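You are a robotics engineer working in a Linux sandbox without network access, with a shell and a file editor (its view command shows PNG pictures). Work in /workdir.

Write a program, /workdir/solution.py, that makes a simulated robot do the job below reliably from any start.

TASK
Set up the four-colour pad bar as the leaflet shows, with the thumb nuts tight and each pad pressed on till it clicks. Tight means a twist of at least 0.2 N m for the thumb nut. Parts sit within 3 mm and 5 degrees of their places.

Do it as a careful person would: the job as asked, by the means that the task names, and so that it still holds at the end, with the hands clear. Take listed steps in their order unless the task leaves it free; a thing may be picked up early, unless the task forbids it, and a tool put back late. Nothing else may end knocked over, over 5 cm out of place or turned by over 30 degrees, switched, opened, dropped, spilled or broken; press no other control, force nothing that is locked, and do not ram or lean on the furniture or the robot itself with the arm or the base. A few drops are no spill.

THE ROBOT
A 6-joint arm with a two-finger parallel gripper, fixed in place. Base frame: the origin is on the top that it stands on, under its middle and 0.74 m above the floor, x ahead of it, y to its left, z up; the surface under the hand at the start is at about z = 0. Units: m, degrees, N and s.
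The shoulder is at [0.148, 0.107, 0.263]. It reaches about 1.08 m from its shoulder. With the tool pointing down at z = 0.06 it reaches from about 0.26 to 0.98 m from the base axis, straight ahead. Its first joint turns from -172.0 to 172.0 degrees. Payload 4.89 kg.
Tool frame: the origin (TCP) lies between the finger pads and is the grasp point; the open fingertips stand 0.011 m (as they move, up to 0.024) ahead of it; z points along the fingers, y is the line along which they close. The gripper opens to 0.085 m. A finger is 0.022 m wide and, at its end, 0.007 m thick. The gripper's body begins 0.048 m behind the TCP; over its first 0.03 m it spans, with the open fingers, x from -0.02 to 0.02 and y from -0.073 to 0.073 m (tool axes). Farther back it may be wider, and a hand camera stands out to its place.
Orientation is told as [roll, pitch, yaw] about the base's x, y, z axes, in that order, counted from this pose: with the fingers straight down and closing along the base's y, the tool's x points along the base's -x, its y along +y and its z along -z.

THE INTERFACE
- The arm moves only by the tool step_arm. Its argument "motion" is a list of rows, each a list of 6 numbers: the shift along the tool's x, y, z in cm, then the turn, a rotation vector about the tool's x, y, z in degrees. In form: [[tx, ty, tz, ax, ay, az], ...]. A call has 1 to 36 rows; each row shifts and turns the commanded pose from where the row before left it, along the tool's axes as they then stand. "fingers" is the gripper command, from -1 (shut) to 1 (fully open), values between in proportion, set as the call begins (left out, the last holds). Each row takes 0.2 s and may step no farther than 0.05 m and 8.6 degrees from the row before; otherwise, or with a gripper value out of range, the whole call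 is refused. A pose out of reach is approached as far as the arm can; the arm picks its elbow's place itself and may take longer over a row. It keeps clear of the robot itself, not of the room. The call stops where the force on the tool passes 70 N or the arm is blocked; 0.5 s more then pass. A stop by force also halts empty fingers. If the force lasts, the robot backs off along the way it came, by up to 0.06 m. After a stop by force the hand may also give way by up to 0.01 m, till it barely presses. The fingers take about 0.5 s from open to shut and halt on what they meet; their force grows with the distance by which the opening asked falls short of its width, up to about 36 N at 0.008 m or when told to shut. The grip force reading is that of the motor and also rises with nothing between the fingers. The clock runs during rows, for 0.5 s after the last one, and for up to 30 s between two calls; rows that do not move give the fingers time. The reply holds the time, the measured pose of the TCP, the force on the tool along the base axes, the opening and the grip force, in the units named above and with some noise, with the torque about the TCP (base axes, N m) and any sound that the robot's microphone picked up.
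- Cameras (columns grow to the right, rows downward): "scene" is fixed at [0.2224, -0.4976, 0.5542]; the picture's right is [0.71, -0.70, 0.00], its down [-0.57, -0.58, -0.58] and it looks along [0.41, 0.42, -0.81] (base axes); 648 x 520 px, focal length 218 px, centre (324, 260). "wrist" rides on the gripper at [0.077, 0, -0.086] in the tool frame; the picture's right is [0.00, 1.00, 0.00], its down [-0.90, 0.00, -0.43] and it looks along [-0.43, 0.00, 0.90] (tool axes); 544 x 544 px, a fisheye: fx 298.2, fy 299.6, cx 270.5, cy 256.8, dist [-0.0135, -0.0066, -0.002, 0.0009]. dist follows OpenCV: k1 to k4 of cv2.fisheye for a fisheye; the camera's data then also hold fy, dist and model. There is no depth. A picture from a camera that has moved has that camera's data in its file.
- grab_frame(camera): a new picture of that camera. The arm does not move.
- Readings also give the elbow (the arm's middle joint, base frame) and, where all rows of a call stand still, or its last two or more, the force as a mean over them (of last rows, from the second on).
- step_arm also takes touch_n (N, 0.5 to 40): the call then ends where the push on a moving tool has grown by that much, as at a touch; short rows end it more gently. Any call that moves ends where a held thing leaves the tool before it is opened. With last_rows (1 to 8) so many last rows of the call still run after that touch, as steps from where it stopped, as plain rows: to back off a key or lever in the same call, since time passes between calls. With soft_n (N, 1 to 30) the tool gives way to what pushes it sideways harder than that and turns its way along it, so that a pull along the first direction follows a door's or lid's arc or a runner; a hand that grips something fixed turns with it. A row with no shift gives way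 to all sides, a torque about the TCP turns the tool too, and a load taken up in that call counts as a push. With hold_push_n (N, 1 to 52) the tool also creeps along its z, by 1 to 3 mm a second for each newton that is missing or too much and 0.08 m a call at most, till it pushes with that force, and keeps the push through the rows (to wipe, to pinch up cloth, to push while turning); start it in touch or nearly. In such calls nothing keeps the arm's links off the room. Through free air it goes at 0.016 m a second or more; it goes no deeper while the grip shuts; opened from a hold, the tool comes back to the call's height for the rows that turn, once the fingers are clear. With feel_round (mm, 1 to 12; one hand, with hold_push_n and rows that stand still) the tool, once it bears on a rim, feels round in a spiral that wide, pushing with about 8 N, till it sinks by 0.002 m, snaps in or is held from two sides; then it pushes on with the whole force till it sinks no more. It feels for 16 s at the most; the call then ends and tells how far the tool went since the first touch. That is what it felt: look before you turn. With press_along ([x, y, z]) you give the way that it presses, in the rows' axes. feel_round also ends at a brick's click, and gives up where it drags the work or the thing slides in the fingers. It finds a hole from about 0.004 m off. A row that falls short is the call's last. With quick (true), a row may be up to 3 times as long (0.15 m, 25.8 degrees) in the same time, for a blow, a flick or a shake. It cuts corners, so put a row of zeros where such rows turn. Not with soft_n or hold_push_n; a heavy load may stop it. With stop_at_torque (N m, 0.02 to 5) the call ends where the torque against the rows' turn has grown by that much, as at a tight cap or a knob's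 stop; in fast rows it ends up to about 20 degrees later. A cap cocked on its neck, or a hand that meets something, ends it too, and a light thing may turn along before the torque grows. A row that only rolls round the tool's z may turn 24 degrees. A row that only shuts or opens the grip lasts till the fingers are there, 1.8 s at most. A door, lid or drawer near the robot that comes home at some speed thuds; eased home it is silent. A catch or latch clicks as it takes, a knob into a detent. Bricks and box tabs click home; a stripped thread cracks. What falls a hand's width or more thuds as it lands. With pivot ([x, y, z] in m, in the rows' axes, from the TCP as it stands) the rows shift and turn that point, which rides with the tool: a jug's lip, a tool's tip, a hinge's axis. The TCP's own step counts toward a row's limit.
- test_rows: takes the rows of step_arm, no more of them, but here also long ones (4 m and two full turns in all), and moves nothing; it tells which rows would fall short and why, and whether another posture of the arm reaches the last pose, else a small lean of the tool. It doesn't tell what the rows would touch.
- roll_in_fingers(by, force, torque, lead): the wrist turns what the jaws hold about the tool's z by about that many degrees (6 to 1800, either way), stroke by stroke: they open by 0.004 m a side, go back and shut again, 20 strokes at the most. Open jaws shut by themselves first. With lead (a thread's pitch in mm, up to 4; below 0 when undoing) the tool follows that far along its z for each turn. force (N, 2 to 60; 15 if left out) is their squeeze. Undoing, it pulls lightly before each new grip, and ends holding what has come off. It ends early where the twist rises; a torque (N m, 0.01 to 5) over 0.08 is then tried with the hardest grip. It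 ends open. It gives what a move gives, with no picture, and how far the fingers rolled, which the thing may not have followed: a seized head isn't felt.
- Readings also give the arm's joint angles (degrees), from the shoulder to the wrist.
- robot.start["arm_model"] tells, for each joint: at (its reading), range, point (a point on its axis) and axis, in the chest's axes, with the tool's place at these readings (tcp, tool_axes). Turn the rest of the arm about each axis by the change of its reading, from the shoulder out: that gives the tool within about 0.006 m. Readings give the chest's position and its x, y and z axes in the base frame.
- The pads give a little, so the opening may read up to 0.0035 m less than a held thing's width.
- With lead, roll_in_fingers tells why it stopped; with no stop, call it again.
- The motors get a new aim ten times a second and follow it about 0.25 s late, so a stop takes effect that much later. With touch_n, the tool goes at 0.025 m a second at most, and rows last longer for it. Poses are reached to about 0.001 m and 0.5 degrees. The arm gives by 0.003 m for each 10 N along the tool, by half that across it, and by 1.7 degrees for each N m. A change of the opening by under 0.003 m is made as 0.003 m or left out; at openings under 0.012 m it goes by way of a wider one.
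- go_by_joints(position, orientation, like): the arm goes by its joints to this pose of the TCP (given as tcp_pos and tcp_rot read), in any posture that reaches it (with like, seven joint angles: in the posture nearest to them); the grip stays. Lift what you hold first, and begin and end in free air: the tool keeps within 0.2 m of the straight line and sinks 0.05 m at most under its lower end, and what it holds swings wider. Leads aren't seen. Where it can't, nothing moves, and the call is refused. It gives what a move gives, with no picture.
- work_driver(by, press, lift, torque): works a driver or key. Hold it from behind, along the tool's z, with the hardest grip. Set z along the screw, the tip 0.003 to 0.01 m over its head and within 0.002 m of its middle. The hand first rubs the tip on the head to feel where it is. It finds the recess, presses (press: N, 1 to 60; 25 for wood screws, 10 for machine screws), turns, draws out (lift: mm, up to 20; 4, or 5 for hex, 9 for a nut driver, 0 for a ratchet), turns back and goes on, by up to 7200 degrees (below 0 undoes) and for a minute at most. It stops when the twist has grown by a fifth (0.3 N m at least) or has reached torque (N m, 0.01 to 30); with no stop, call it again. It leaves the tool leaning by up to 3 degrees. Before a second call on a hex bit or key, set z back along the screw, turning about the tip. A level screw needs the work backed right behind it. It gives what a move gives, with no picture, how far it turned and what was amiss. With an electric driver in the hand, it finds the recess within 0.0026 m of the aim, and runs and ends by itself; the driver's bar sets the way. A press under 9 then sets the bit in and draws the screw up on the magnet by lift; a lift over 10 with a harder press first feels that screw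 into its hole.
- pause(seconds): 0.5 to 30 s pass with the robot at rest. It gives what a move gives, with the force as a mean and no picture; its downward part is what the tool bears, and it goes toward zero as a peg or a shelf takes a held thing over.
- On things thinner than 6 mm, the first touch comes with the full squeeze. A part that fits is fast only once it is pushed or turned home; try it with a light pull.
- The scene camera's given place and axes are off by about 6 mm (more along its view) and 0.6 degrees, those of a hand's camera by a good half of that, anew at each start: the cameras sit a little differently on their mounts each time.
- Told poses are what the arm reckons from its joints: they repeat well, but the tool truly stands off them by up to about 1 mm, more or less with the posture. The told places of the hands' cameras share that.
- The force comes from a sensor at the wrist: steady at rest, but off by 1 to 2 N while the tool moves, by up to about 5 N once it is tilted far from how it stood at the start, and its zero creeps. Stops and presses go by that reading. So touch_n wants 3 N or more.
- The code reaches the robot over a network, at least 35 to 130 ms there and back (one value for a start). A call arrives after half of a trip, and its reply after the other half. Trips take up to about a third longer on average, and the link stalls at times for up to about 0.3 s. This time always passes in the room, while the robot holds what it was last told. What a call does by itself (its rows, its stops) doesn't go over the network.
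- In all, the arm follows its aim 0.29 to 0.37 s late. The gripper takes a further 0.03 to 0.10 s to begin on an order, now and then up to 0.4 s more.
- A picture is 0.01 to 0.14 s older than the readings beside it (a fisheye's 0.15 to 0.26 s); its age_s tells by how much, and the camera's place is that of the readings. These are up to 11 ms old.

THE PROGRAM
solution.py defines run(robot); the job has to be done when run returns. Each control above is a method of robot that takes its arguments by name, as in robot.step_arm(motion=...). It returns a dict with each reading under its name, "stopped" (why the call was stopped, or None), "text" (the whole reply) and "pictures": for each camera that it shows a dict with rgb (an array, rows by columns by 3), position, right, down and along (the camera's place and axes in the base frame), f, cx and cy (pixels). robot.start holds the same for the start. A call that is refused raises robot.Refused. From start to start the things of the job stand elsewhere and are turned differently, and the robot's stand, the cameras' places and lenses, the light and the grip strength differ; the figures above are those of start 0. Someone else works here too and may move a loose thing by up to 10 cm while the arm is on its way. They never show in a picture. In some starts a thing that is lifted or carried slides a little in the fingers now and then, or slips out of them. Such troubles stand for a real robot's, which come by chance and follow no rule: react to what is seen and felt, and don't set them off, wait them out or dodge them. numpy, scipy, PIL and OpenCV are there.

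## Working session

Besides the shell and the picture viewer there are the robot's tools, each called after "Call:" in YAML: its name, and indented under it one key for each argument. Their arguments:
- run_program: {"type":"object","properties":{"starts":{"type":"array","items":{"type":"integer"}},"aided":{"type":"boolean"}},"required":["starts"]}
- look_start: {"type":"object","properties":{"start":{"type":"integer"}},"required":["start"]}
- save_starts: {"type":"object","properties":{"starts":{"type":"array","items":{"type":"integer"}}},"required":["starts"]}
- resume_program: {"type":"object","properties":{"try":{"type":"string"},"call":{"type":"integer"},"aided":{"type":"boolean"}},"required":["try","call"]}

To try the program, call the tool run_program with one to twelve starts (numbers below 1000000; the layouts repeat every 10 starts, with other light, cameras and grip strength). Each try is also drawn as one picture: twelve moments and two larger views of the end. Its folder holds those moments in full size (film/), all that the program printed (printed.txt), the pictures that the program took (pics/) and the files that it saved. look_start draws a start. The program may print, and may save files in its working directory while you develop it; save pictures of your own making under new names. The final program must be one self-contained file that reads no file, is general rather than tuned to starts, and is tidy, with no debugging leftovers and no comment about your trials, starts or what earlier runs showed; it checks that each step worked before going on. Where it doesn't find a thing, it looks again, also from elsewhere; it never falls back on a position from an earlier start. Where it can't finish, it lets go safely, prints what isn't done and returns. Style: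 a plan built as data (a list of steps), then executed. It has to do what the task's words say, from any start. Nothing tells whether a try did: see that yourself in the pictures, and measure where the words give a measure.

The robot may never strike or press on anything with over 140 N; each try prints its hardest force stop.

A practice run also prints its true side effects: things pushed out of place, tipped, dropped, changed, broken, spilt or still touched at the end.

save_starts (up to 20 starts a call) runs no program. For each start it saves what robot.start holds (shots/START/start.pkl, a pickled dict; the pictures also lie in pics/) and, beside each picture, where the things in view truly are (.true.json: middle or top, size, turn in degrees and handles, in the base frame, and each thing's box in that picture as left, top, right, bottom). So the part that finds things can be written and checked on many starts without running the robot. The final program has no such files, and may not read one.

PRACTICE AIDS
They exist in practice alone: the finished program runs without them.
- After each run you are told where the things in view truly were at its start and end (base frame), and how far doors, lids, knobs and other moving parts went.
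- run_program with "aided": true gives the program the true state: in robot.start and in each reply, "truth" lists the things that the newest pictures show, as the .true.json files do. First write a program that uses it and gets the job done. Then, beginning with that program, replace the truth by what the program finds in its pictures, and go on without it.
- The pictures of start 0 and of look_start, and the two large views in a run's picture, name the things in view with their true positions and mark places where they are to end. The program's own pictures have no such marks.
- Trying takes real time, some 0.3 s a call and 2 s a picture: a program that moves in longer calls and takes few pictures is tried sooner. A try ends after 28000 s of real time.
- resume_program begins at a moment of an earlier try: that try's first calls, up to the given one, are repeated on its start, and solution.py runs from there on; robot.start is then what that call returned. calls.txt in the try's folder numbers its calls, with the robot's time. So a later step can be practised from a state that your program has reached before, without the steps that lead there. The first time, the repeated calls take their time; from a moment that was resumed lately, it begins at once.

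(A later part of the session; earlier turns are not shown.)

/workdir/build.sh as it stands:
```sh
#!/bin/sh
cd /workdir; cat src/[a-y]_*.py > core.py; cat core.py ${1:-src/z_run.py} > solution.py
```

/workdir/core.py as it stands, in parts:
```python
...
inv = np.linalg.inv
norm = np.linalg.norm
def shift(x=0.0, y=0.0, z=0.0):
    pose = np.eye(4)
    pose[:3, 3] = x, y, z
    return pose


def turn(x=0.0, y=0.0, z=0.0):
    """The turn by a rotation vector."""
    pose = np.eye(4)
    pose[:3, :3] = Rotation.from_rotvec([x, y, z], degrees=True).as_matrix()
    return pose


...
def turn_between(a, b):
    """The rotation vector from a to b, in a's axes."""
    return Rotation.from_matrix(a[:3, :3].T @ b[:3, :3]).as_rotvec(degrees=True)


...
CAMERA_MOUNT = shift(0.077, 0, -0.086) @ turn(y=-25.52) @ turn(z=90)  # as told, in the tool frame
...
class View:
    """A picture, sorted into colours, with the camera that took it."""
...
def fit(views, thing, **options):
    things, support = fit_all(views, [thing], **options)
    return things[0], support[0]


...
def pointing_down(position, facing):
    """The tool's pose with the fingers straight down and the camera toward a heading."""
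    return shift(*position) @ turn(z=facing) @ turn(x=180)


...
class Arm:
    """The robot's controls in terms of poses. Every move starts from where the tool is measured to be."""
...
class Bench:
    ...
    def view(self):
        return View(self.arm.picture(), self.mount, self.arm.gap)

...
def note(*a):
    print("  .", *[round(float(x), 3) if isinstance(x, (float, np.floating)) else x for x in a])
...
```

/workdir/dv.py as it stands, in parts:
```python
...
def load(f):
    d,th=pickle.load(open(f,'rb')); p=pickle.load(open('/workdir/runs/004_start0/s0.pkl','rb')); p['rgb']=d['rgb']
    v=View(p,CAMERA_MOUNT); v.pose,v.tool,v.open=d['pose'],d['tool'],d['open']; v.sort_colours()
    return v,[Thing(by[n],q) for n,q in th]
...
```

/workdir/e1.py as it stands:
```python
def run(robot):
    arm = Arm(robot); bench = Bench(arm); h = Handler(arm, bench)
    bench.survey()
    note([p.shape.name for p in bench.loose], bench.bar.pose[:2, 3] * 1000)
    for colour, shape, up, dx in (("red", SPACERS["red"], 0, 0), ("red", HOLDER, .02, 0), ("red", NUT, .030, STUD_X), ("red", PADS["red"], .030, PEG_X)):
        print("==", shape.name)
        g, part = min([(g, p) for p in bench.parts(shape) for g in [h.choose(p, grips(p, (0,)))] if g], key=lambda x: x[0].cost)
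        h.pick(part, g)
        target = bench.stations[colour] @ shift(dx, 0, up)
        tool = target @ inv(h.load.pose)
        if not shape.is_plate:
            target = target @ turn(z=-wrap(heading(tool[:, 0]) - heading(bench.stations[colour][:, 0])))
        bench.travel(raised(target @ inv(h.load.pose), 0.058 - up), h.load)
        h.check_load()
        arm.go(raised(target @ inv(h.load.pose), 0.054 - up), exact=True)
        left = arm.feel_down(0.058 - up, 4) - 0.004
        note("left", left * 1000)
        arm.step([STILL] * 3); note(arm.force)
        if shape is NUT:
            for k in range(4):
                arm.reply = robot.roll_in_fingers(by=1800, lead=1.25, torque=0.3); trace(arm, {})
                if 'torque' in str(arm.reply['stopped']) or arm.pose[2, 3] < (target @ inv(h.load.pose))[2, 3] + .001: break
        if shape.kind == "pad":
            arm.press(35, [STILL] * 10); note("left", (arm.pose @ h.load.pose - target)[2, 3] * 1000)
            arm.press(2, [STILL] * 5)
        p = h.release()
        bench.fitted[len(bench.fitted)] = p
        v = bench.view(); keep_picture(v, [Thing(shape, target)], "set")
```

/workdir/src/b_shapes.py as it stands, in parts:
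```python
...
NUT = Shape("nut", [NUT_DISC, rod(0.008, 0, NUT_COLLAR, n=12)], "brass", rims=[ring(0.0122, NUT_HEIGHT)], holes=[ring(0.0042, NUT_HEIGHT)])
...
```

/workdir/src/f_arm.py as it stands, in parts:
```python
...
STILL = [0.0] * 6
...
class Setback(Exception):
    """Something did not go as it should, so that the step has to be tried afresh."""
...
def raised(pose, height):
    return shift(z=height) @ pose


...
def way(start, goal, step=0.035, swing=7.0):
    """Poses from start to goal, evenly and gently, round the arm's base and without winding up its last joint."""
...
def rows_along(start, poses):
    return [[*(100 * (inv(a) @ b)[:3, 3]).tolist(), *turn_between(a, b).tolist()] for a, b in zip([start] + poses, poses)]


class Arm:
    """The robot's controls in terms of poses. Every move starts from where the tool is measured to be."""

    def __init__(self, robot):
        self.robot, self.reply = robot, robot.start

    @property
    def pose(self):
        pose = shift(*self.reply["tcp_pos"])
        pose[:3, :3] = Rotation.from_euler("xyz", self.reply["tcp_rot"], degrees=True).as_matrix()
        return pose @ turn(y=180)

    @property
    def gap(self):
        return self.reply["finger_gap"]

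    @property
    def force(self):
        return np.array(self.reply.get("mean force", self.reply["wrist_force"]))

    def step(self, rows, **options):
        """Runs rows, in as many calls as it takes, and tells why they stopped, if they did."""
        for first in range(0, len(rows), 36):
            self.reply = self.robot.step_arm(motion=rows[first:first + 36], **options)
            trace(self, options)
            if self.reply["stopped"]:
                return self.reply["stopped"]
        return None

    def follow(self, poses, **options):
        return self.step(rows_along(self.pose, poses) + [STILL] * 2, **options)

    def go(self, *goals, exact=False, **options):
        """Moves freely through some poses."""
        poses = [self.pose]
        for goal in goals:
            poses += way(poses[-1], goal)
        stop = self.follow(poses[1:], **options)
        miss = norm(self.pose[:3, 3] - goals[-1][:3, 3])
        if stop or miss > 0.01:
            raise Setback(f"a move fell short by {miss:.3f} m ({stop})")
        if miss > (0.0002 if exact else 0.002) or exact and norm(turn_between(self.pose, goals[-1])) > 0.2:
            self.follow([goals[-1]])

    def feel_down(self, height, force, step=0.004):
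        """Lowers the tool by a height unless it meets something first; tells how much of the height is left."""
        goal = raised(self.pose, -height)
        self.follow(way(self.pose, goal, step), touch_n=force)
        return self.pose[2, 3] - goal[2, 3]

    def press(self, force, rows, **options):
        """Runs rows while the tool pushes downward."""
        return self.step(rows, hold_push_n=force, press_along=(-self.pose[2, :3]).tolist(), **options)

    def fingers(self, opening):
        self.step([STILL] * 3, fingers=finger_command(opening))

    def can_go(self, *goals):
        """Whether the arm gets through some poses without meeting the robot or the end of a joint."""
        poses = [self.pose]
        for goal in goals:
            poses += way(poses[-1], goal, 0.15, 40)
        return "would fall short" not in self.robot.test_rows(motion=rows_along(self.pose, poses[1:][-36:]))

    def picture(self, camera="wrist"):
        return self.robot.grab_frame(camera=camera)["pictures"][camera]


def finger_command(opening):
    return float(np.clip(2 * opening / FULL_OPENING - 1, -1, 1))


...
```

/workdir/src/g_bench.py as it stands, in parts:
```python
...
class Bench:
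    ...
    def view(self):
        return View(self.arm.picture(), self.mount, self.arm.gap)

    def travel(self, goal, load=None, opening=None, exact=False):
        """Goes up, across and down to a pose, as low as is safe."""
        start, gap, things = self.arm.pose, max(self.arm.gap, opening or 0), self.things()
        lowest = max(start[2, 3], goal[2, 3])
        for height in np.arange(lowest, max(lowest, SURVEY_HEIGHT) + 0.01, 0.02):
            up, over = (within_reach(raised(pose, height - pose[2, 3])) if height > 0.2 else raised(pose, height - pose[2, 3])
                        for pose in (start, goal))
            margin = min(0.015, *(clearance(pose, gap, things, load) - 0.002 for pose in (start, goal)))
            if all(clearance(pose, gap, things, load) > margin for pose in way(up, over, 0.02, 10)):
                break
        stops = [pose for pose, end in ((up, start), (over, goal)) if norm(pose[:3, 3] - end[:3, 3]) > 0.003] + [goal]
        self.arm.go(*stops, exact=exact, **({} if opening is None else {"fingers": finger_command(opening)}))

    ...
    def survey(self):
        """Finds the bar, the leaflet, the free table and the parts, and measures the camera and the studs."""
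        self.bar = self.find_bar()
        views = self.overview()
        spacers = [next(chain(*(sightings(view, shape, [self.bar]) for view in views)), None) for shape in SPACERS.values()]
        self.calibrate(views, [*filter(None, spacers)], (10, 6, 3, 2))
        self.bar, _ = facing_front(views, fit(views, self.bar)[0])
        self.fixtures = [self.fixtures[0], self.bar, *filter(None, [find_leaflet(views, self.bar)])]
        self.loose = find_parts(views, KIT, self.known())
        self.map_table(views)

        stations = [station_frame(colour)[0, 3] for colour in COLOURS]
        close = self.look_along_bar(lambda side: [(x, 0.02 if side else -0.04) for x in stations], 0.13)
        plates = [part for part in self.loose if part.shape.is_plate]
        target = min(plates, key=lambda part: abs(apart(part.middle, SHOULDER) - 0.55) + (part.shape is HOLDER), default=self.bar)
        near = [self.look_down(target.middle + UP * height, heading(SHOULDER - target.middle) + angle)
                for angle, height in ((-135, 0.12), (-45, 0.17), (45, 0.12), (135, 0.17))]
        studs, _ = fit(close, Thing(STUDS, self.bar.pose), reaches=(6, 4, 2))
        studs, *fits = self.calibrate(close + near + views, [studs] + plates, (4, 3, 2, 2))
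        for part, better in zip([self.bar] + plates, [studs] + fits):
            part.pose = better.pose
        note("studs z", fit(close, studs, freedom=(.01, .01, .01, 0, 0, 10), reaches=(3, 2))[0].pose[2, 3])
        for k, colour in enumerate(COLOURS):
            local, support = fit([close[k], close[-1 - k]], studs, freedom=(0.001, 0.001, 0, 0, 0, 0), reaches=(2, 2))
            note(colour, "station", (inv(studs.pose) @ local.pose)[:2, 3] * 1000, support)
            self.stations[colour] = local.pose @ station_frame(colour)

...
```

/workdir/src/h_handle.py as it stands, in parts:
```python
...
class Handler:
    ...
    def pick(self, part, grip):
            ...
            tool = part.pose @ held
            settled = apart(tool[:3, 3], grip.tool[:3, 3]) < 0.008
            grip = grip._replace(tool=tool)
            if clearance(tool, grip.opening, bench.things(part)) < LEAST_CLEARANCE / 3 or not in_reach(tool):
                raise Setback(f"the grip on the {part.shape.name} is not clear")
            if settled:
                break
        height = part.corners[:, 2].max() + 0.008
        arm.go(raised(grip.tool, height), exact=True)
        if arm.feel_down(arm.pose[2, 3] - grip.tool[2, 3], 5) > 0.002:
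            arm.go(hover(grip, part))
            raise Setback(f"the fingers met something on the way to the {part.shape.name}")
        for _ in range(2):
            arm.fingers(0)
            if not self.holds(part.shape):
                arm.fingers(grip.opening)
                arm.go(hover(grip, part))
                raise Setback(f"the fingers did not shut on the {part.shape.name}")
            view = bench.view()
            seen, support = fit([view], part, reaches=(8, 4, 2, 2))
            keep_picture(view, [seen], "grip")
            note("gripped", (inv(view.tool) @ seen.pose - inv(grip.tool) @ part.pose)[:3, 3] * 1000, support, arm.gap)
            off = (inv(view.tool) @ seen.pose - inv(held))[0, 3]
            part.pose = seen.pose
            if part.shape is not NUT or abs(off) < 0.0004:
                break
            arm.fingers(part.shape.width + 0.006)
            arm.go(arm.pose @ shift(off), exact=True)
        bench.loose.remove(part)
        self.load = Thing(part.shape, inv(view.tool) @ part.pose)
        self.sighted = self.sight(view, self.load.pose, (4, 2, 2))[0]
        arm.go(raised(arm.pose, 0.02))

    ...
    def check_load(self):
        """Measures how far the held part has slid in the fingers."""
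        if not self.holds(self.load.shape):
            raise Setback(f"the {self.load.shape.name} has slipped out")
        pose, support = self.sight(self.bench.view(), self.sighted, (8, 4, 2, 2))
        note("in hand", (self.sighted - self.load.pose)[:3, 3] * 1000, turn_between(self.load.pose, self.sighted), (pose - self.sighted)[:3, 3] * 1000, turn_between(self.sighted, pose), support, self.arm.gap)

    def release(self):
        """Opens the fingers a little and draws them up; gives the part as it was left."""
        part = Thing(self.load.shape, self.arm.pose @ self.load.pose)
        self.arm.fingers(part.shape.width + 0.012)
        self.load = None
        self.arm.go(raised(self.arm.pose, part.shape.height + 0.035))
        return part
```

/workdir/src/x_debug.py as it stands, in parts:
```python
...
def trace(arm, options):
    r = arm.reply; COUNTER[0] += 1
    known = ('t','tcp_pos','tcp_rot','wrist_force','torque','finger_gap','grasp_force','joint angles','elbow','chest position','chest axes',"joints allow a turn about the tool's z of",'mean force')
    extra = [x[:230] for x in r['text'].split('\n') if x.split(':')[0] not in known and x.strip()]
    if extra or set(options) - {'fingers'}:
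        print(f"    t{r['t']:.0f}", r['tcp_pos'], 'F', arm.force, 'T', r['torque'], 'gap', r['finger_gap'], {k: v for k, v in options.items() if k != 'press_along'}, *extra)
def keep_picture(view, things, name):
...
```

```bash
cd /workdir/runs/007_start2 && cat printed.txt | sed 's/stopped in row \([0-9]*\): the force on the tool changed.*/TOUCH/' | cut -c1-260 | grep -v "^    t.*'touch_n': 5"
```

```text
  . bar marks 0.602
  . mount [-2.3   1.15 -2.15] [0.15 0.1  0.15] [0.96 0.99 0.94 0.96]
  . mount [-1.83  0.51 -1.33] [0.09 0.13 0.18] [0.92 0.98 0.98 0.98 0.99 0.99 0.97 0.97 0.99]
  . studs z 0.001
  . green station [-0.02  0.09] 0.957
  . red station [-0.1   0.12] 0.932
  . blue station [ 0.12 -0.1 ] 0.936
  . yellow station [-0.06 -0.11] 0.953
  . ['green spacer', 'red spacer', 'blue spacer', 'yellow spacer', 'green pad', 'red pad', 'blue pad', 'yellow pad', 'nut', 'nut', 'nut', 'nut', 'holder', 'holder', 'holder', 'holder'] [600.35 -43.54]
== red spacer
  . look red spacer [-0.05 -0.04 -0.  ] 1.0 0.997
  . gripped [0.35 0.21 0.42] 1.0 0.042
  . in hand [-0.06  0.01  0.11] [-0.    0.05  0.  ] [ 0.03  0.   -0.02] [ 0.   -0.03 -0.  ] 1.0 0.042
    t120 [0.5594, -0.0441, 0.0487] F [-0.3 -0.5  0. ] T [0.05, -0.05, 0.0] gap 0.042 {'touch_n': 4} TOUCH
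  . left 0.5
  . [-0.48 -0.1   0.26]
== holder
  . look holder [-0.04 -0.3  -0.  ] 0.995 0.992
  . gripped [ 0.57  0.19 -0.03] 1.0 0.042
  . in hand [-0.07 -0.01  0.12] [ 0.    0.02 -0.  ] [0.05 0.02 0.07] [-0.   -0.03  0.  ] 1.0 0.042
    t154 [0.5589, -0.0432, 0.0682] F [0.3 0.2 1.1] T [-0.06, -0.01, 0.03] gap 0.042 {'touch_n': 4} TOUCH
  . left 0.2
  . [0.34 0.04 0.4 ]
== nut
  . look nut [-0.03 -0.14 -0.  ] 0.95 0.85
  . gripped [-0.54  0.23 -0.46] 0.976 0.026
  . gripped [ 1.74 -0.97 -0.49] 0.988 0.026
Traceback (most recent call last):
  File "solution.py", line 1140, in run
    h.check_load()
    ~~~~~~~~~~~~^^
  File "solution.py", line 1094, in check_load
    raise Setback(f"the {self.load.shape.name} has slipped out")
<run_path>.Setback: the nut has slipped out
```

```bash
cd /workdir && python3 - <<'E'
p='src/h_handle.py'; s=open(p).read()
s=s.replace('''        for _ in range(2):
            arm.fingers(0)''','''        for last in (False, False, True):
            arm.fingers(0)''').replace('if part.shape is not NUT or abs(off) < 0.0004:','if part.shape is not NUT or abs(off) < 0.0005 or last:')
s=s.replace('''            note("gripped", (inv(view.tool) @ seen.pose - inv(grip.tool) @ part.pose)[:3, 3] * 1000, support, arm.gap)''','''            note("gripped", (inv(view.tool) @ seen.pose - inv(held))[:3, 3] * 1000, "moved", (seen.pose - part.pose)[:2, 3] * 1000, "cam", (inv(arm.pose) @ view.tool)[:3, 3] * 1000, support, arm.gap)''')
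open(p,'w').write(s)
p='src/f_arm.py'; s=open(p).read()
s=s.replace('''            self.follow([goals[-1]])
''','''            self.follow([goals[-1]])
        if exact: note("exact", miss * 1000, (self.pose - goals[-1])[:3, 3] * 1000, turn_between(goals[-1], self.pose))
''').replace('''        return self.pose[2, 3] - goal[2, 3]''','''        note("down", (self.pose - goal)[:3, 3] * 1000, turn_between(goal, self.pose))
        return self.pose[2, 3] - goal[2, 3]''')
open(p,'w').write(s)
E
./build.sh e1.py; cat > pr.sh <<'E'
#!/bin/sh
sed 's/stopped in row \([0-9]*\): the force on the tool changed.*/TOUCH/' /workdir/runs/$1/printed.txt | grep -v "^    t.*'touch_n': 5}$" | cut -c1-${2:-230}
E
chmod +x pr.sh
```

```text
(no output)
```

Call:
run_program:
  starts: [2]

```text
start 2: the program ran to its end; ended at 352 s after 114 calls; force stops 0; side effects: none; picture: runs/008_start2/film.png
truly, at the start (base frame, m): spacer block middle [0.284, -0.164, 0.004], turned -82.0 degrees; pad holder middle [0.76, -0.189, 0.009], turned 179.0 degrees; spacer block middle [0.462, -0.255, 0.01], turned -52.0 degrees; pad holder middle [0.861, -0.008, 0.009], turned -179.0 degrees; spacer block middle [0.272, -0.028, 0.006], turned 3.0 degrees; pad holder middle [0.654, -0.168, 0.009], turned 39.0 degrees; spacer block middle [0.331, -0.28, 0.008], turned 21.0 degrees; pad holder middle [0.996, -0.112, 0.009], turned -82.0 degrees; thumb nut middle [0.398, 0.112, 0.007], turned -20.0 degrees; silicone pad middle [0.841, -0.132, 0.02], turned 132.0 degrees; thumb nut middle [0.319, 0.069, 0.007], turned -91.0 degrees; silicone pad middle [0.459, -0.157, 0.022], turned 166.0 degrees; thumb nut middle [0.393, 0.031, 0.007], turned -155.0 degrees; silicone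 pad middle [0.354, -0.034, 0.026], turned 157.0 degrees; thumb nut middle [0.973, -0.28, 0.007], turned 105.0 degrees; silicone pad middle [0.619, -0.285, 0.024], turned 44.0 degrees
truly, at the end (base frame, m): spacer block middle [0.284, -0.164, 0.004], turned -82.0 degrees; pad holder middle [0.56, -0.044, 0.053], turned 0.0 degrees; spacer block middle [0.559, -0.044, 0.034], turned -1.0 degrees; pad holder middle [0.861, -0.008, 0.009], turned -179.0 degrees; spacer block middle [0.272, -0.028, 0.006], turned 3.0 degrees; pad holder middle [0.654, -0.168, 0.009], turned 39.0 degrees; spacer block middle [0.331, -0.28, 0.008], turned 21.0 degrees; pad holder middle [0.996, -0.112, 0.009], turned -82.0 degrees; thumb nut middle [0.398, 0.112, 0.007], turned -20.0 degrees; silicone pad middle [0.841, -0.132, 0.02], turned 132.0 degrees; thumb nut middle [0.319, 0.069, 0.007], turned -91.0 degrees; silicone pad middle [0.56, -0.02, 0.076], turned -57.0 degrees; thumb nut middle [0.559, -0.077, 0.061], turned 47.0 degrees; silicone pad middle [0.354, -0.034, 0.026], turned 157.0 degrees; thumb nut middle [0.973, -0.28, 0.007], turned 105.0 degrees; silicone pad middle [0.619, -0.285, 0.024], turned 44.0 degrees
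383 [ 0.09  0.07 -0.04] [ 0.45 -0.02 -0.05]
    t151 [0.5596, -0.0448, 0.0685] F [0.  0.1 0.9] T [-0.01, 0.0, 0.02] gap 0.042 {'touch_n': 4} stopped in row 12: the force on the tool changed by as much as was asked; the commanded pose now lies on the row's line, as far along as the tool got
  . down [-0.1 -0.5  4.2] [-0.1  0.   0. ]
  . left 0.2
  . [0.18 0.27 0.4 ]
== nut
  . look nut [-0.18 -0.25 -0.  ] 0.96 0.825
  . exact 0.596 [ 0.57  0.1  -0.7 ] [-0.   -0.2  -0.34]
    t167 [0.3936, 0.0321, 0.0265] F [-0.2   0.08  0.24] T [-0.01, -0.02, 0.0] gap 0.0424 {'touch_n': 5}
  . down [0.  0.1 1. ] [ 0.  -0.   0.1]
  . gripped [0.13 0.12 0.79] moved [0.42 0.64] cam [0.27 0.23 0.21] 1.0 0.026
  . in hand [-0.04 -0.    0.06] [0.02 0.03 0.  ] [ 0.35 -0.1  -0.28] [-0.06 -0.09 -0.  ] 0.895 0.026
  . exact 0.438 [ 0.7  -0.15  0.11] [-0.05  0.01 -0.11]
    t181 [0.5593, -0.0764, 0.0875] F [-0.3  0.   1. ] T [0.0, 0.0, 0.0] gap 0.026 {'touch_n': 4} stopped in row 7: the force on the tool changed by as much as was asked; the commanded pose now lies on the row's line, as far along as the tool got
  . down [-0.9 -0.3 11.1] [0. 0. 0.]
  . left 7.1
  . [-0.08  0.08  0.76]
    t249 [0.5593, -0.0767, 0.0828] F [ 0.21 -0.01  0.06] T [-0.03, 0.07, -0.01] gap 0.0389 {} fingers rolled: 1170.0 strokes: 7
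    t312 [0.5587, -0.0765, 0.0807] F [ 0.23  0.04 -0.44] T [0.02, 0.02, -0.01] gap 0.0389 {} fingers rolled: 900.0 strokes: 6
== red pad
  . look red pad [-0.15  0.01 -0.  ] 0.938 1.0
  . exact 0.139 [ 0.06 -0.08 -0.1 ] [-0.1   0.2   0.18]
    t327 [0.4595, -0.1558, 0.0235] F [ 0.08 -0.27  0.7 ] T [-0.01, 0.03, 0.02] gap 0.0596 {'touch_n': 5}
  . down [ 0.5  0.2 -0.2] [0. 0. 0.]
  . gripped [-0.2   0.24 -0.3 ] moved [0.44 0.16] cam [ 0.15 -0.33  0.  ] 0.981 0.044
  . in hand [ 0.09 -0.01 -0.42] [-0.35 -0.35 -0.  ] [-0.14  0.01  0.06] [-0.21 -0.21 -0.  ] 1.0 0.044
  . exact 0.724 [-0.62 -0.01  0.51] [-0.05  0.07 -0.01]
    t342 [0.5597, -0.0201, 0.0788] F [ 0.4 -0.2  1.1] T [0.01, 0.01, 0.01] gap 0.0441 {'touch_n': 4} stopped in row 9: the force on the tool changed by as much as was asked; the commanded pose now lies on the row's line, as far along as the tool got
  . down [0.7 0.  4.9] [ 0.1 -0.   0. ]
  . left 0.9
  . [ 0.37 -0.15  0.74]
    t346 [0.56, -0.0208, 0.0653] F [-6.2   1.36 22.4 ] T [0.03, 0.14, -0.05] gap 0.0437 {'hold_push_n': 35} heard: snap
  . left -12.095
    t348 [0.56, -0.0208, 0.0653] F [-2.14 -2.68  5.4 ] T [-0.02, 0.01, -0.05] gap 0.0437 {'hold_push_n': 2}
```

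```bash
cd /workdir; ./pr.sh 008_start2 | sed -n '10,36p'
```

```text
== red spacer
  . look red spacer [-0.06 -0.27 -0.  ] 1.0 0.999
  . exact 0.477 [ 0.06 -0.25  0.4 ] [ 0.1  -0.1   0.21]
  . down [-0.4  0.8  0.2] [0. 0. 0.]
  . gripped [0.24 0.27 0.18] moved [-0.72  1.15] cam [-0.36  0.41  0.22] 1.0 0.042
  . in hand [-0.06 -0.    0.02] [-0.    0.19 -0.  ] [ 0.08  0.01 -0.06] [ 0.  -0.1  0. ] 1.0 0.042
  . exact 0.796 [0.29 0.29 0.62] [ 0.29 -0.19 -0.08]
    t117 [0.5597, -0.0434, 0.0938] F [ 0.   0.2 -1.2] T [-0.04, 0.01, 0.01] gap 0.042 {'touch_n': 4} TOUCH
  . down [-0.2 -0.5 49. ] [0. 0. 0.]
  . left 45.0
  . [-0.05  0.09 -1.25]
== holder
  . look holder [ 0.24 -0.1  -0.  ] 1.0 0.993
  . exact 0.345 [ 0.02  0.28 -0.2 ] [-0.2   0.1   0.04]
  . down [ 0.3 -0.1  0.6] [0. 0. 0.]
  . gripped [-0.94  0.23  0.34] moved [ 0.88 -0.64] cam [ 0.28 -0.02  0.16] 1.0 0.042
  . in hand [ 0.07  0.   -0.18] [-0.    0.16 -0.  ] [-0.04  0.01  0.14] [ 0.   -0.01  0.  ] 1.0 0.042
  . exact 0.383 [ 0.09  0.07 -0.04] [ 0.45 -0.02 -0.05]
    t151 [0.5596, -0.0448, 0.0685] F [0.  0.1 0.9] T [-0.01, 0.0, 0.02] gap 0.042 {'touch_n': 4} TOUCH
  . down [-0.1 -0.5  4.2] [-0.1  0.   0. ]
  . left 0.2
  . [0.18 0.27 0.4 ]
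== nut
  . look nut [-0.18 -0.25 -0.  ] 0.96 0.825
  . exact 0.596 [ 0.57  0.1  -0.7 ] [-0.   -0.2  -0.34]
  . down [0.  0.1 1. ] [ 0.  -0.   0.1]
  . gripped [0.13 0.12 0.79] moved [0.42 0.64] cam [0.27 0.23 0.21] 1.0 0.026
```

```bash
cd /workdir && python3 - <<'E'
p='src/f_arm.py'; s=open(p).read()
a=s.index('class Arm:'); b=s.index('    def can_go')
s=s[:a]+'''class Arm:
    """The robot's controls in terms of poses."""

    def __init__(self, robot):
        self.robot, self.heard = robot, ""
        self.take(robot.start)
        self.pose = self.reading

    def take(self, reply):
        """Notes a reply's readings and gives the reason for which the call stopped, if it did."""
        self.reply, self.gap = reply, reply["finger_gap"]
        self.reading = shift(*reply["tcp_pos"])
        self.reading[:3, :3] = Rotation.from_euler("xyz", reply["tcp_rot"], degrees=True).as_matrix()
        self.reading = self.reading @ turn(y=180)
        self.force = np.array(reply.get("mean force", reply["wrist_force"]))
        self.heard += " ".join(line for line in reply["text"].splitlines() if line.startswith("heard"))
        return reply.get("stopped")

    def follow(self, poses, **options):
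        """Runs through poses, in as many calls as it takes, and tells why it stopped, if it did.

        The pose that was asked is kept, being finer than the readings, unless these gainsay it.
        """
        rows, stop = rows_along(self.pose, poses) + [STILL] * 2, None
        for first in range(0, len(rows), 36):
            stop = self.take(self.robot.step_arm(motion=rows[first:first + 36], **options))
            trace(self, options)
            if stop:
                break
        asked = poses[-1] if poses else self.pose
        if stop or "hold_push_n" in options:
            asked = raised(asked, self.reading[2, 3] - asked[2, 3])
        agrees = norm((asked - self.reading)[:3, 3]) < 0.0015 and norm(turn_between(asked, self.reading)) < 0.8
        note("agree", (self.reading - asked)[:3, 3] * 1000, turn_between(asked, self.reading)) if not agrees else None
        self.pose = asked if agrees and "feel_round" not in options else self.reading
        return stop

    def go(self, *goals, **options):
        """Moves freely through some poses."""
        poses = [self.pose]
        for goal in goals:
            poses += way(poses[-1], goal)
        stop = self.follow(poses[1:], **options)
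        miss = norm((self.pose - goals[-1])[:3, 3])
        if stop or miss > 0.01:
            raise Setback(f"a move fell short by {miss:.3f} m ({stop})")
        if miss > 0.001:
            self.follow(way(self.pose, goals[-1]))

    def feel_down(self, height, force, step=0.004):
        """Lowers the tool by a height unless it meets something first; tells how much of the height is left."""
        goal = raised(self.pose, -height)
        self.follow(way(self.pose, goal, step), touch_n=force)
        return self.pose[2, 3] - goal[2, 3]

    def press(self, force, poses, **options):
        """Runs through poses while the tool pushes downward."""
        return self.follow(poses, hold_push_n=force, press_along=(-self.pose[2, :3]).tolist(), **options)

    def fingers(self, opening):
        self.follow([self.pose], fingers=finger_command(opening))

    def roll(self, **options):
        stop = self.take(self.robot.roll_in_fingers(**options))
        trace(self, {})
        self.pose = self.reading
        return stop

'''+s[b:]
s=s.replace('''    def picture(self, camera="wrist"):
        return self.robot.grab_frame(camera=camera)["pictures"][camera]
''','''    def view(self, mount):
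        """A picture from the hand, whose camera also tells the tool's pose finely."""
        view = View(self.robot.grab_frame(camera="wrist")["pictures"]["wrist"], mount, self.gap)
        self.drift = (view.tool - self.pose)[:3, 3] * 1000, turn_between(self.pose, view.tool)
        self.pose = view.tool
        return view
''')
open(p,'w').write(s)
p='src/g_bench.py'; s=open(p).read()
s=s.replace('return View(self.arm.picture(), self.mount, self.arm.gap)','return self.arm.view(self.mount)').replace(', exact=False','').replace('exact=exact, ','')
s=s.replace('''        note("studs z", fit(close, studs, freedom=(.01, .01, .01, 0, 0, 10), reaches=(3, 2))[0].pose[2, 3])
''','')
open(p,'w').write(s)
p='src/h_handle.py'; s=open(p).read()
s=s.replace(', exact=True','').replace('"cam", (inv(arm.pose) @ view.tool)[:3, 3] * 1000,','"drift", *arm.drift,').replace('support, self.arm.gap)','support, self.arm.gap, "drift", *self.arm.drift)')
open(p,'w').write(s)
p='src/x_debug.py'; s=open(p).read()
s=s.replace("'gap', r['finger_gap'],","'gap', r['finger_gap'], r['grasp_force'],").replace("[x[:230] for","[('TOUCH' if 'changed by as much' in x else x[:230]) for").replace("if extra or set(options) - {'fingers'}:","if extra or set(options) - {'fingers', 'touch_n'}:")
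open(p,'w').write(s)
p='e1.py'; s=open(p).read()
s=s.replace(', exact=True','').replace("        arm.step([STILL] * 3); note(arm.force)\n","")
a=s.index('            for k in range(4)'); b=s.index('        p = h.release()')
s=s[:a]+'''            for k in range(4):
                if arm.roll(by=1800, lead=1.25, torque=0.3): break
            print(arm.reply['text'][-300:])
        if shape.kind == "pad":
            for f in (6, 9, 12, 15, 18, 21):
                arm.feel_down(.012, f, .001); note(f, "left", (arm.pose @ h.load.pose - target)[2, 3] * 1000, arm.heard)
                if arm.heard: break
'''+s[b:]
open(p,'w').write(s)
E
./build.sh e1.py
```

```text
(no output)
```

Call:
run_program:
  starts: [12]

```text
start 12: the program ran to its end; ended at 379 s after 115 calls; force stops 0; side effects: none; picture: runs/009_start12/film.png
truly, at the start (base frame, m): spacer block middle [0.284, -0.164, 0.004], turned -82.0 degrees; pad holder middle [0.76, -0.189, 0.009], turned 179.0 degrees; spacer block middle [0.462, -0.255, 0.01], turned -52.0 degrees; pad holder middle [0.861, -0.008, 0.009], turned -179.0 degrees; spacer block middle [0.272, -0.028, 0.006], turned 3.0 degrees; pad holder middle [0.654, -0.168, 0.009], turned 39.0 degrees; spacer block middle [0.331, -0.28, 0.008], turned 21.0 degrees; pad holder middle [0.996, -0.112, 0.009], turned -82.0 degrees; thumb nut middle [0.398, 0.112, 0.007], turned -20.0 degrees; silicone pad middle [0.841, -0.132, 0.02], turned 132.0 degrees; thumb nut middle [0.319, 0.069, 0.007], turned -91.0 degrees; silicone pad middle [0.459, -0.157, 0.022], turned 166.0 degrees; thumb nut middle [0.393, 0.031, 0.007], turned -155.0 degrees; silicone pad middle [0.354, -0.034, 0.026], turned 157.0 degrees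; thumb nut middle [0.973, -0.28, 0.007], turned 105.0 degrees; silicone pad middle [0.619, -0.285, 0.024], turned 44.0 degrees
truly, at the end (base frame, m): spacer block middle [0.284, -0.164, 0.004], turned -82.0 degrees; pad holder middle [0.559, -0.045, 0.053], turned 0.0 degrees; spacer block middle [0.559, -0.044, 0.034], turned 0.0 degrees; pad holder middle [0.861, -0.008, 0.009], turned -179.0 degrees; spacer block middle [0.272, -0.028, 0.006], turned 3.0 degrees; pad holder middle [0.654, -0.168, 0.009], turned 39.0 degrees; spacer block middle [0.331, -0.28, 0.008], turned 21.0 degrees; pad holder middle [0.996, -0.112, 0.009], turned -82.0 degrees; thumb nut middle [0.398, 0.112, 0.007], turned -20.0 degrees; silicone pad middle [0.841, -0.132, 0.02], turned 132.0 degrees; thumb nut middle [0.319, 0.069, 0.007], turned -91.0 degrees; silicone pad middle [0.559, -0.021, 0.076], turned -71.0 degrees; thumb nut middle [0.559, -0.077, 0.06], turned -72.0 degrees; silicone pad middle [0.354, -0.034, 0.026], turned 157.0 degrees; thumb nut middle [0.973, -0.28, 0.007], turned 105.0 degrees; silicone pad middle [0.619, -0.285, 0.024], turned 44.0 degrees
ok nut [-0.03 -0.31  0.  ] 0.971 0.979
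  . gripped [-0.62 -0.08 -0.03] moved [ 0.18 -0.1 ] drift [-0.32  0.01 -0.03] [-0.32  0.25  0.04] 0.977 0.026
  . gripped [-0.51 -0.2   0.1 ] moved [0.6  0.13] drift [0.15 0.4  0.13] [-0.   -0.02 -0.01] 0.954 0.026
  . gripped [-0.5  -0.12  0.21] moved [0.03 0.07] drift [-0.47  0.15  0.11] [ 0.   -0.01  0.01] 0.977 0.026
  . in hand [-0.06 -0.    0.12] [0.08 0.14 0.  ] [ 0.08 -0.03  0.06] [0.09 0.16 0.  ] 0.953 0.026 drift [-0.33 -0.07  0.11] [0.13 0.06 0.14]
    t186 [0.5587, -0.0773, 0.0871] F [ 0.  -0.1  1. ] T [0.01, -0.01, 0.0] gap 0.0259 30.5 {'touch_n': 4} TOUCH
  . left 7.391
    t251 [0.5584, -0.0775, 0.0824] F [-0.23 -0.43  0.05] T [0.08, -0.03, 0.0] gap 0.0387 0.0 {} fingers rolled: 1170.0 strokes: 7
    t312 [0.5586, -0.0772, 0.0792] F [-0.49  0.81 -0.09] T [-0.12, -0.06, 0.0] gap 0.0387 0.1 {} fingers rolled: 900.0 strokes: 6
    t337 [0.5586, -0.0772, 0.079] F [-0.36  0.33  0.16] T [-0.01, -0.05, 0.0] gap 0.0392 0.0 {} fingers rolled: 116.0 strokes: 3 stopped: the twist at the wrist rose to the torque asked for
orce: 0.0
joint angles: [-24.3, 24.2, 0.0, 123.0, 147.1, 89.8, 68.7]
elbow: [0.222, -0.065, 0.6509]
chest position: [-0.0001, -0.0002, 0.2631]
chest axes: [[1.0, 0.0, 0.0], [0.0, 1.0, 0.0], [0.0, 0.0, 1.0]]
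fingers rolled: 116.0
strokes: 3
stopped: the twist at the wrist rose to the torque asked for
== red pad
  . look red pad [ 0.61 -0.36 -0.  ] 0.97 1.0
  . gripped [0.16 0.03 0.29] moved [0.18 0.01] drift [ 0.2  -0.25  0.29] [-0.41  0.01 -0.06] 0.99 0.043
  . in hand [ 0.17 -0.03 -0.53] [-0.22 -0.37 -0.  ] [-0.16  0.03  0.07] [-0.15 -0.26 -0.  ] 0.98 0.043 drift [-0.01  0.78 -0.42] [0.18 0.39 0.21]
    t364 [0.5584, -0.0215, 0.0792] F [-0.1 -0.2  1.7] T [0.04, -0.06, 0.01] gap 0.0432 30.6 {'touch_n': 4} TOUCH
  . left 1.213
    t366 [0.5584, -0.0215, 0.0792] F [-0.1 -0.1  1.9] T [0.03, -0.05, 0.01] gap 0.0432 30.9 {'touch_n': 6} TOUCH
  . 6 left 1.213 
    t368 [0.5585, -0.0215, 0.0792] F [-0.3 -0.2  1.9] T [0.04, -0.08, 0.01] gap 0.0432 30.9 {'touch_n': 9} TOUCH
  . 9 left 1.213 
    t370 [0.5586, -0.0214, 0.0791] F [-0.2  0.1  2.2] T [0.04, -0.01, 0.0] gap 0.0432 30.9 {'touch_n': 12} TOUCH
  . 12 left 1.113 
    t372 [0.5588, -0.0214, 0.0791] F [-0.5 -0.2  2.1] T [0.09, -0.04, 0.0] gap 0.0432 30.8 {'touch_n': 15} TOUCH
  . 15 left 1.113 
    t375 [0.5589, -0.0215, 0.0777] F [ 0.3 -0.3 -2. ] T [-0.05, -0.08, 0.04] gap 0.0432 30.2 {'touch_n': 18} heard: snap TOUCH
  . 18 left -0.287 heard: snap
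```

```bash
cd /workdir; ./pr.sh 009_start12 | sed -n '9,30p'
```

```text
  . ['green spacer', 'red spacer', 'blue spacer', 'yellow spacer', 'green pad', 'red pad', 'blue pad', 'yellow pad', 'nut', 'nut', 'nut', 'nut', 'holder', 'holder', 'holder', 'holder'] [599.5  -44.74]
== red spacer
  . look red spacer [ 0.31  0.08 -0.  ] 1.0 1.0
  . gripped [-0.12  0.    0.81] moved [-0.17 -0.14] drift [-0.35 -0.27  0.81] [ 0.01 -0.23 -0.01] 1.0 0.042
  . in hand [-0.07 -0.    0.22] [ 0.   -0.02 -0.  ] [ 0.02 -0.   -0.01] [ 0.   -0.02 -0.  ] 1.0 0.042 drift [ 0.94 -0.2   0.07] [ 0.19 -0.12  0.25]
    t117 [0.5587, -0.045, 0.0489] F [0.4 0.2 0.7] T [0.03, 0.02, -0.01] gap 0.0419 30.3 {'touch_n': 4} TOUCH
  . left 0.094
== holder
  . look holder [ 0.83 -0.22 -0.  ] 1.0 0.991
  . gripped [ 0.66 -0.01  0.48] moved [ 0.48 -0.15] drift [ 0.39 -0.71  0.48] [-0.2  -0.21  0.37] 1.0 0.042
  . in hand [-0.27 -0.02  0.49] [ 0.   0.1 -0. ] [ 0.16  0.02 -0.05] [-0.   -0.19  0.  ] 1.0 0.042 drift [-0.04  0.09 -0.79] [-0.16  0.14 -0.1 ]
    t149 [0.5578, -0.0441, 0.0781] F [ 0.4 -0.8 -1.8] T [0.04, -0.06, 0.02] gap 0.0419 30.8 {'touch_n': 4} TOUCH
  . left 9.618
== nut
  . look nut [-0.03 -0.31  0.  ] 0.971 0.979
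  . gripped [-0.62 -0.08 -0.03] moved [ 0.18 -0.1 ] drift [-0.32  0.01 -0.03] [-0.32  0.25  0.04] 0.977 0.026
  . gripped [-0.51 -0.2   0.1 ] moved [0.6  0.13] drift [0.15 0.4  0.13] [-0.   -0.02 -0.01] 0.954 0.026
  . gripped [-0.5  -0.12  0.21] moved [0.03 0.07] drift [-0.47  0.15  0.11] [ 0.   -0.01  0.01] 0.977 0.026
  . in hand [-0.06 -0.    0.12] [0.08 0.14 0.  ] [ 0.08 -0.03  0.06] [0.09 0.16 0.  ] 0.953 0.026 drift [-0.33 -0.07  0.11] [0.13 0.06 0.14]
    t186 [0.5587, -0.0773, 0.0871] F [ 0.  -0.1  1. ] T [0.01, -0.01, 0.0] gap 0.0259 30.5 {'touch_n': 4} TOUCH
  . left 7.391
    t251 [0.5584, -0.0775, 0.0824] F [-0.23 -0.43  0.05] T [0.08, -0.03, 0.0] gap 0.0387 0.0 {} fingers rolled: 1170.0 strokes: 7
```

```bash
cd /workdir && cat > e2.py <<'E'


def run(robot):
    arm = Arm(robot)
    goal = pointing_down([0.55, -0.1, 0.15], -90)
    arm.go(goal)
    def show(tag, pics=1):
        out = [tag, 't', arm.reply['t'], 'read', (arm.reading - goal)[:3, 3] * 1000, turn_between(goal, arm.reading)]
        for _ in range(pics):
            v = View(robot.grab_frame(camera="wrist")["pictures"]["wrist"], CAMERA_MOUNT); out += ['pic', (v.tool - goal)[:3, 3] * 1000, turn_between(goal, v.tool)]
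        print(*out)
    show('go', 2)
    for k in range(3): arm.take(robot.step_arm(motion=[STILL] * 3)); show('still')
    for k in range(2): arm.take(robot.pause(seconds=1)); show('pause')
    for k in range(4): arm.take(robot.step_arm(motion=[[.03, 0, 0, 0, 0, 0]] + [STILL] * 2)); show('-y0.3', 0)
    arm.take(robot.step_arm(motion=[[-.12, 0, 0, 0, 0, 0]] + [STILL] * 2)); show('back', 0)
    for k in range(3): arm.take(robot.step_arm(motion=[[0, 0, 1, 0, 0, 0], [0, 0, -1, 0, 0, 0]] + [STILL] * 2)); show('updown', 0)
    for k in range(4): arm.take(robot.step_arm(motion=[[0, 0, .2, 0, 0, 0]] * 2, touch_n=4)); show('down4', 0)
    for k in range(3): arm.take(robot.step_arm(motion=[STILL] * 12)); show('long still', 0)
E
./build.sh e2.py
```

```text
(no output)
```

Call:
run_program:
  starts: [12]

```text
start 12: the program ran to its end; ended at 40 s after 28 calls; force stops 0; side effects: none; picture: runs/010_start12/film.png
truly, at the start (base frame, m): spacer block middle [0.284, -0.164, 0.004], turned -82.0 degrees; pad holder middle [0.76, -0.189, 0.009], turned 179.0 degrees; spacer block middle [0.462, -0.255, 0.01], turned -52.0 degrees; pad holder middle [0.861, -0.008, 0.009], turned -179.0 degrees; spacer block middle [0.272, -0.028, 0.006], turned 3.0 degrees; pad holder middle [0.654, -0.168, 0.009], turned 39.0 degrees; spacer block middle [0.331, -0.28, 0.008], turned 21.0 degrees; pad holder middle [0.996, -0.112, 0.009], turned -82.0 degrees; thumb nut middle [0.398, 0.112, 0.007], turned -20.0 degrees; silicone pad middle [0.841, -0.132, 0.02], turned 132.0 degrees; thumb nut middle [0.319, 0.069, 0.007], turned -91.0 degrees; silicone pad middle [0.459, -0.157, 0.022], turned 166.0 degrees; thumb nut middle [0.393, 0.031, 0.007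], turned -155.0 degrees; silicone pad middle [0.354, -0.034, 0.026], turned 157.0 degrees; thumb nut middle [0.973, -0.28, 0.007], turned 105.0 degrees; silicone pad middle [0.619, -0.285, 0.024], turned 44.0 degrees
truly, at the end (base frame, m): spacer block middle [0.284, -0.164, 0.004], turned -82.0 degrees; pad holder middle [0.76, -0.189, 0.009], turned 179.0 degrees; spacer block middle [0.462, -0.255, 0.01], turned -52.0 degrees; pad holder middle [0.861, -0.008, 0.009], turned -179.0 degrees; spacer block middle [0.272, -0.028, 0.006], turned 3.0 degrees; pad holder middle [0.654, -0.168, 0.009], turned 39.0 degrees; spacer block middle [0.331, -0.28, 0.008], turned 21.0 degrees; pad holder middle [0.996, -0.112, 0.009], turned -82.0 degrees; thumb nut middle [0.398, 0.112, 0.007], turned -20.0 degrees; silicone pad middle [0.841, -0.132, 0.02], turned 132.0 degrees; thumb nut middle [0.319, 0.069, 0.007], turned -91.0 degrees; silicone pad middle [0.459, -0.157, 0.022], turned 166.0 degrees; thumb nut middle [0.393, 0.031, 0.007], turned -155.0 degrees; silicone pad middle [0.354, -0.034, 0.026], turned 157.0 degrees; thumb nut middle [0.973, -0.28, 0.007], turned 105.0 degrees; silicone pad middle [0.619, -0.285, 0.024], turned 44.0 degrees
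go t 4.0 read [0.6 0.  0. ] [-0.2 -0.   0. ] pic [ 0.7  -0.09 -0.16] [-0.27  0.12  0.01] pic [ 0.61 -0.09 -0.16] [-0.27  0.12  0.01]
still t 6.3 read [0.5 0.  0. ] [-0.2 -0.   0.1] pic [ 0.6  -0.09 -0.16] [-0.28  0.12  0.01]
still t 8.0 read [ 0.5 -0.1  0. ] [-0.2 -0.   0.1] pic [ 0.6  -0.09 -0.16] [-0.28  0.12  0.01]
still t 9.6 read [ 0.5 -0.1  0. ] [-0.2 -0.   0.1] pic [ 0.6  -0.09 -0.16] [-0.28  0.12  0.01]
pause t 11.6 read [ 0.5 -0.1  0.1] [-0.2 -0.   0.1] pic [ 0.6  -0.09 -0.16] [-0.28  0.12  0.01]
pause t 13.5 read [0.5 0.  0.1] [-0.2 -0.   0.1] pic [ 0.6  -0.09 -0.16] [-0.28  0.12  0.01]
-y0.3 t 15.3 read [0.5 0.  0.1] [-0.2 -0.   0.1]
-y0.3 t 16.7 read [-0.2 -0.9  0.2] [-0.2 -0.   0.1]
-y0.3 t 18.1 read [-0.2 -0.9  0.2] [-0.2 -0.   0.1]
-y0.3 t 19.5 read [-0.2 -0.9  0.2] [-0.2 -0.   0.1]
back t 20.9 read [ 0.4 -0.1  0.1] [-0.2 -0.   0.1]
updown t 22.5 read [ 0.3 -0.1 -0.3] [-0.2 -0.   0.1]
updown t 24.1 read [0.  0.  0.3] [-0.2 -0.   0.1]
updown t 25.7 read [-0.2  0.2  0.1] [-0.2 -0.   0.1]
down4 t 26.9 read [-0.2  0.  -3.9] [-0.2 -0.   0.1]
down4 t 28.1 read [ 0.4 -0.3 -7.9] [-0.2 -0.   0.1]
down4 t 29.3 read [  0.3  -0.2 -11.9] [-0.2 -0.   0.1]
down4 t 30.5 read [  0.1   0.  -15.9] [-0.2 -0.   0.1]
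long still t 33.7 read [  0.2   0.  -15.9] [-0.2 -0.   0.1]
long still t 36.9 read [  0.2   0.  -15.9] [-0.2 -0.   0.1]
long still t 40.1 read [  0.2   0.  -15.9] [-0.2 -0.   0.1]
```

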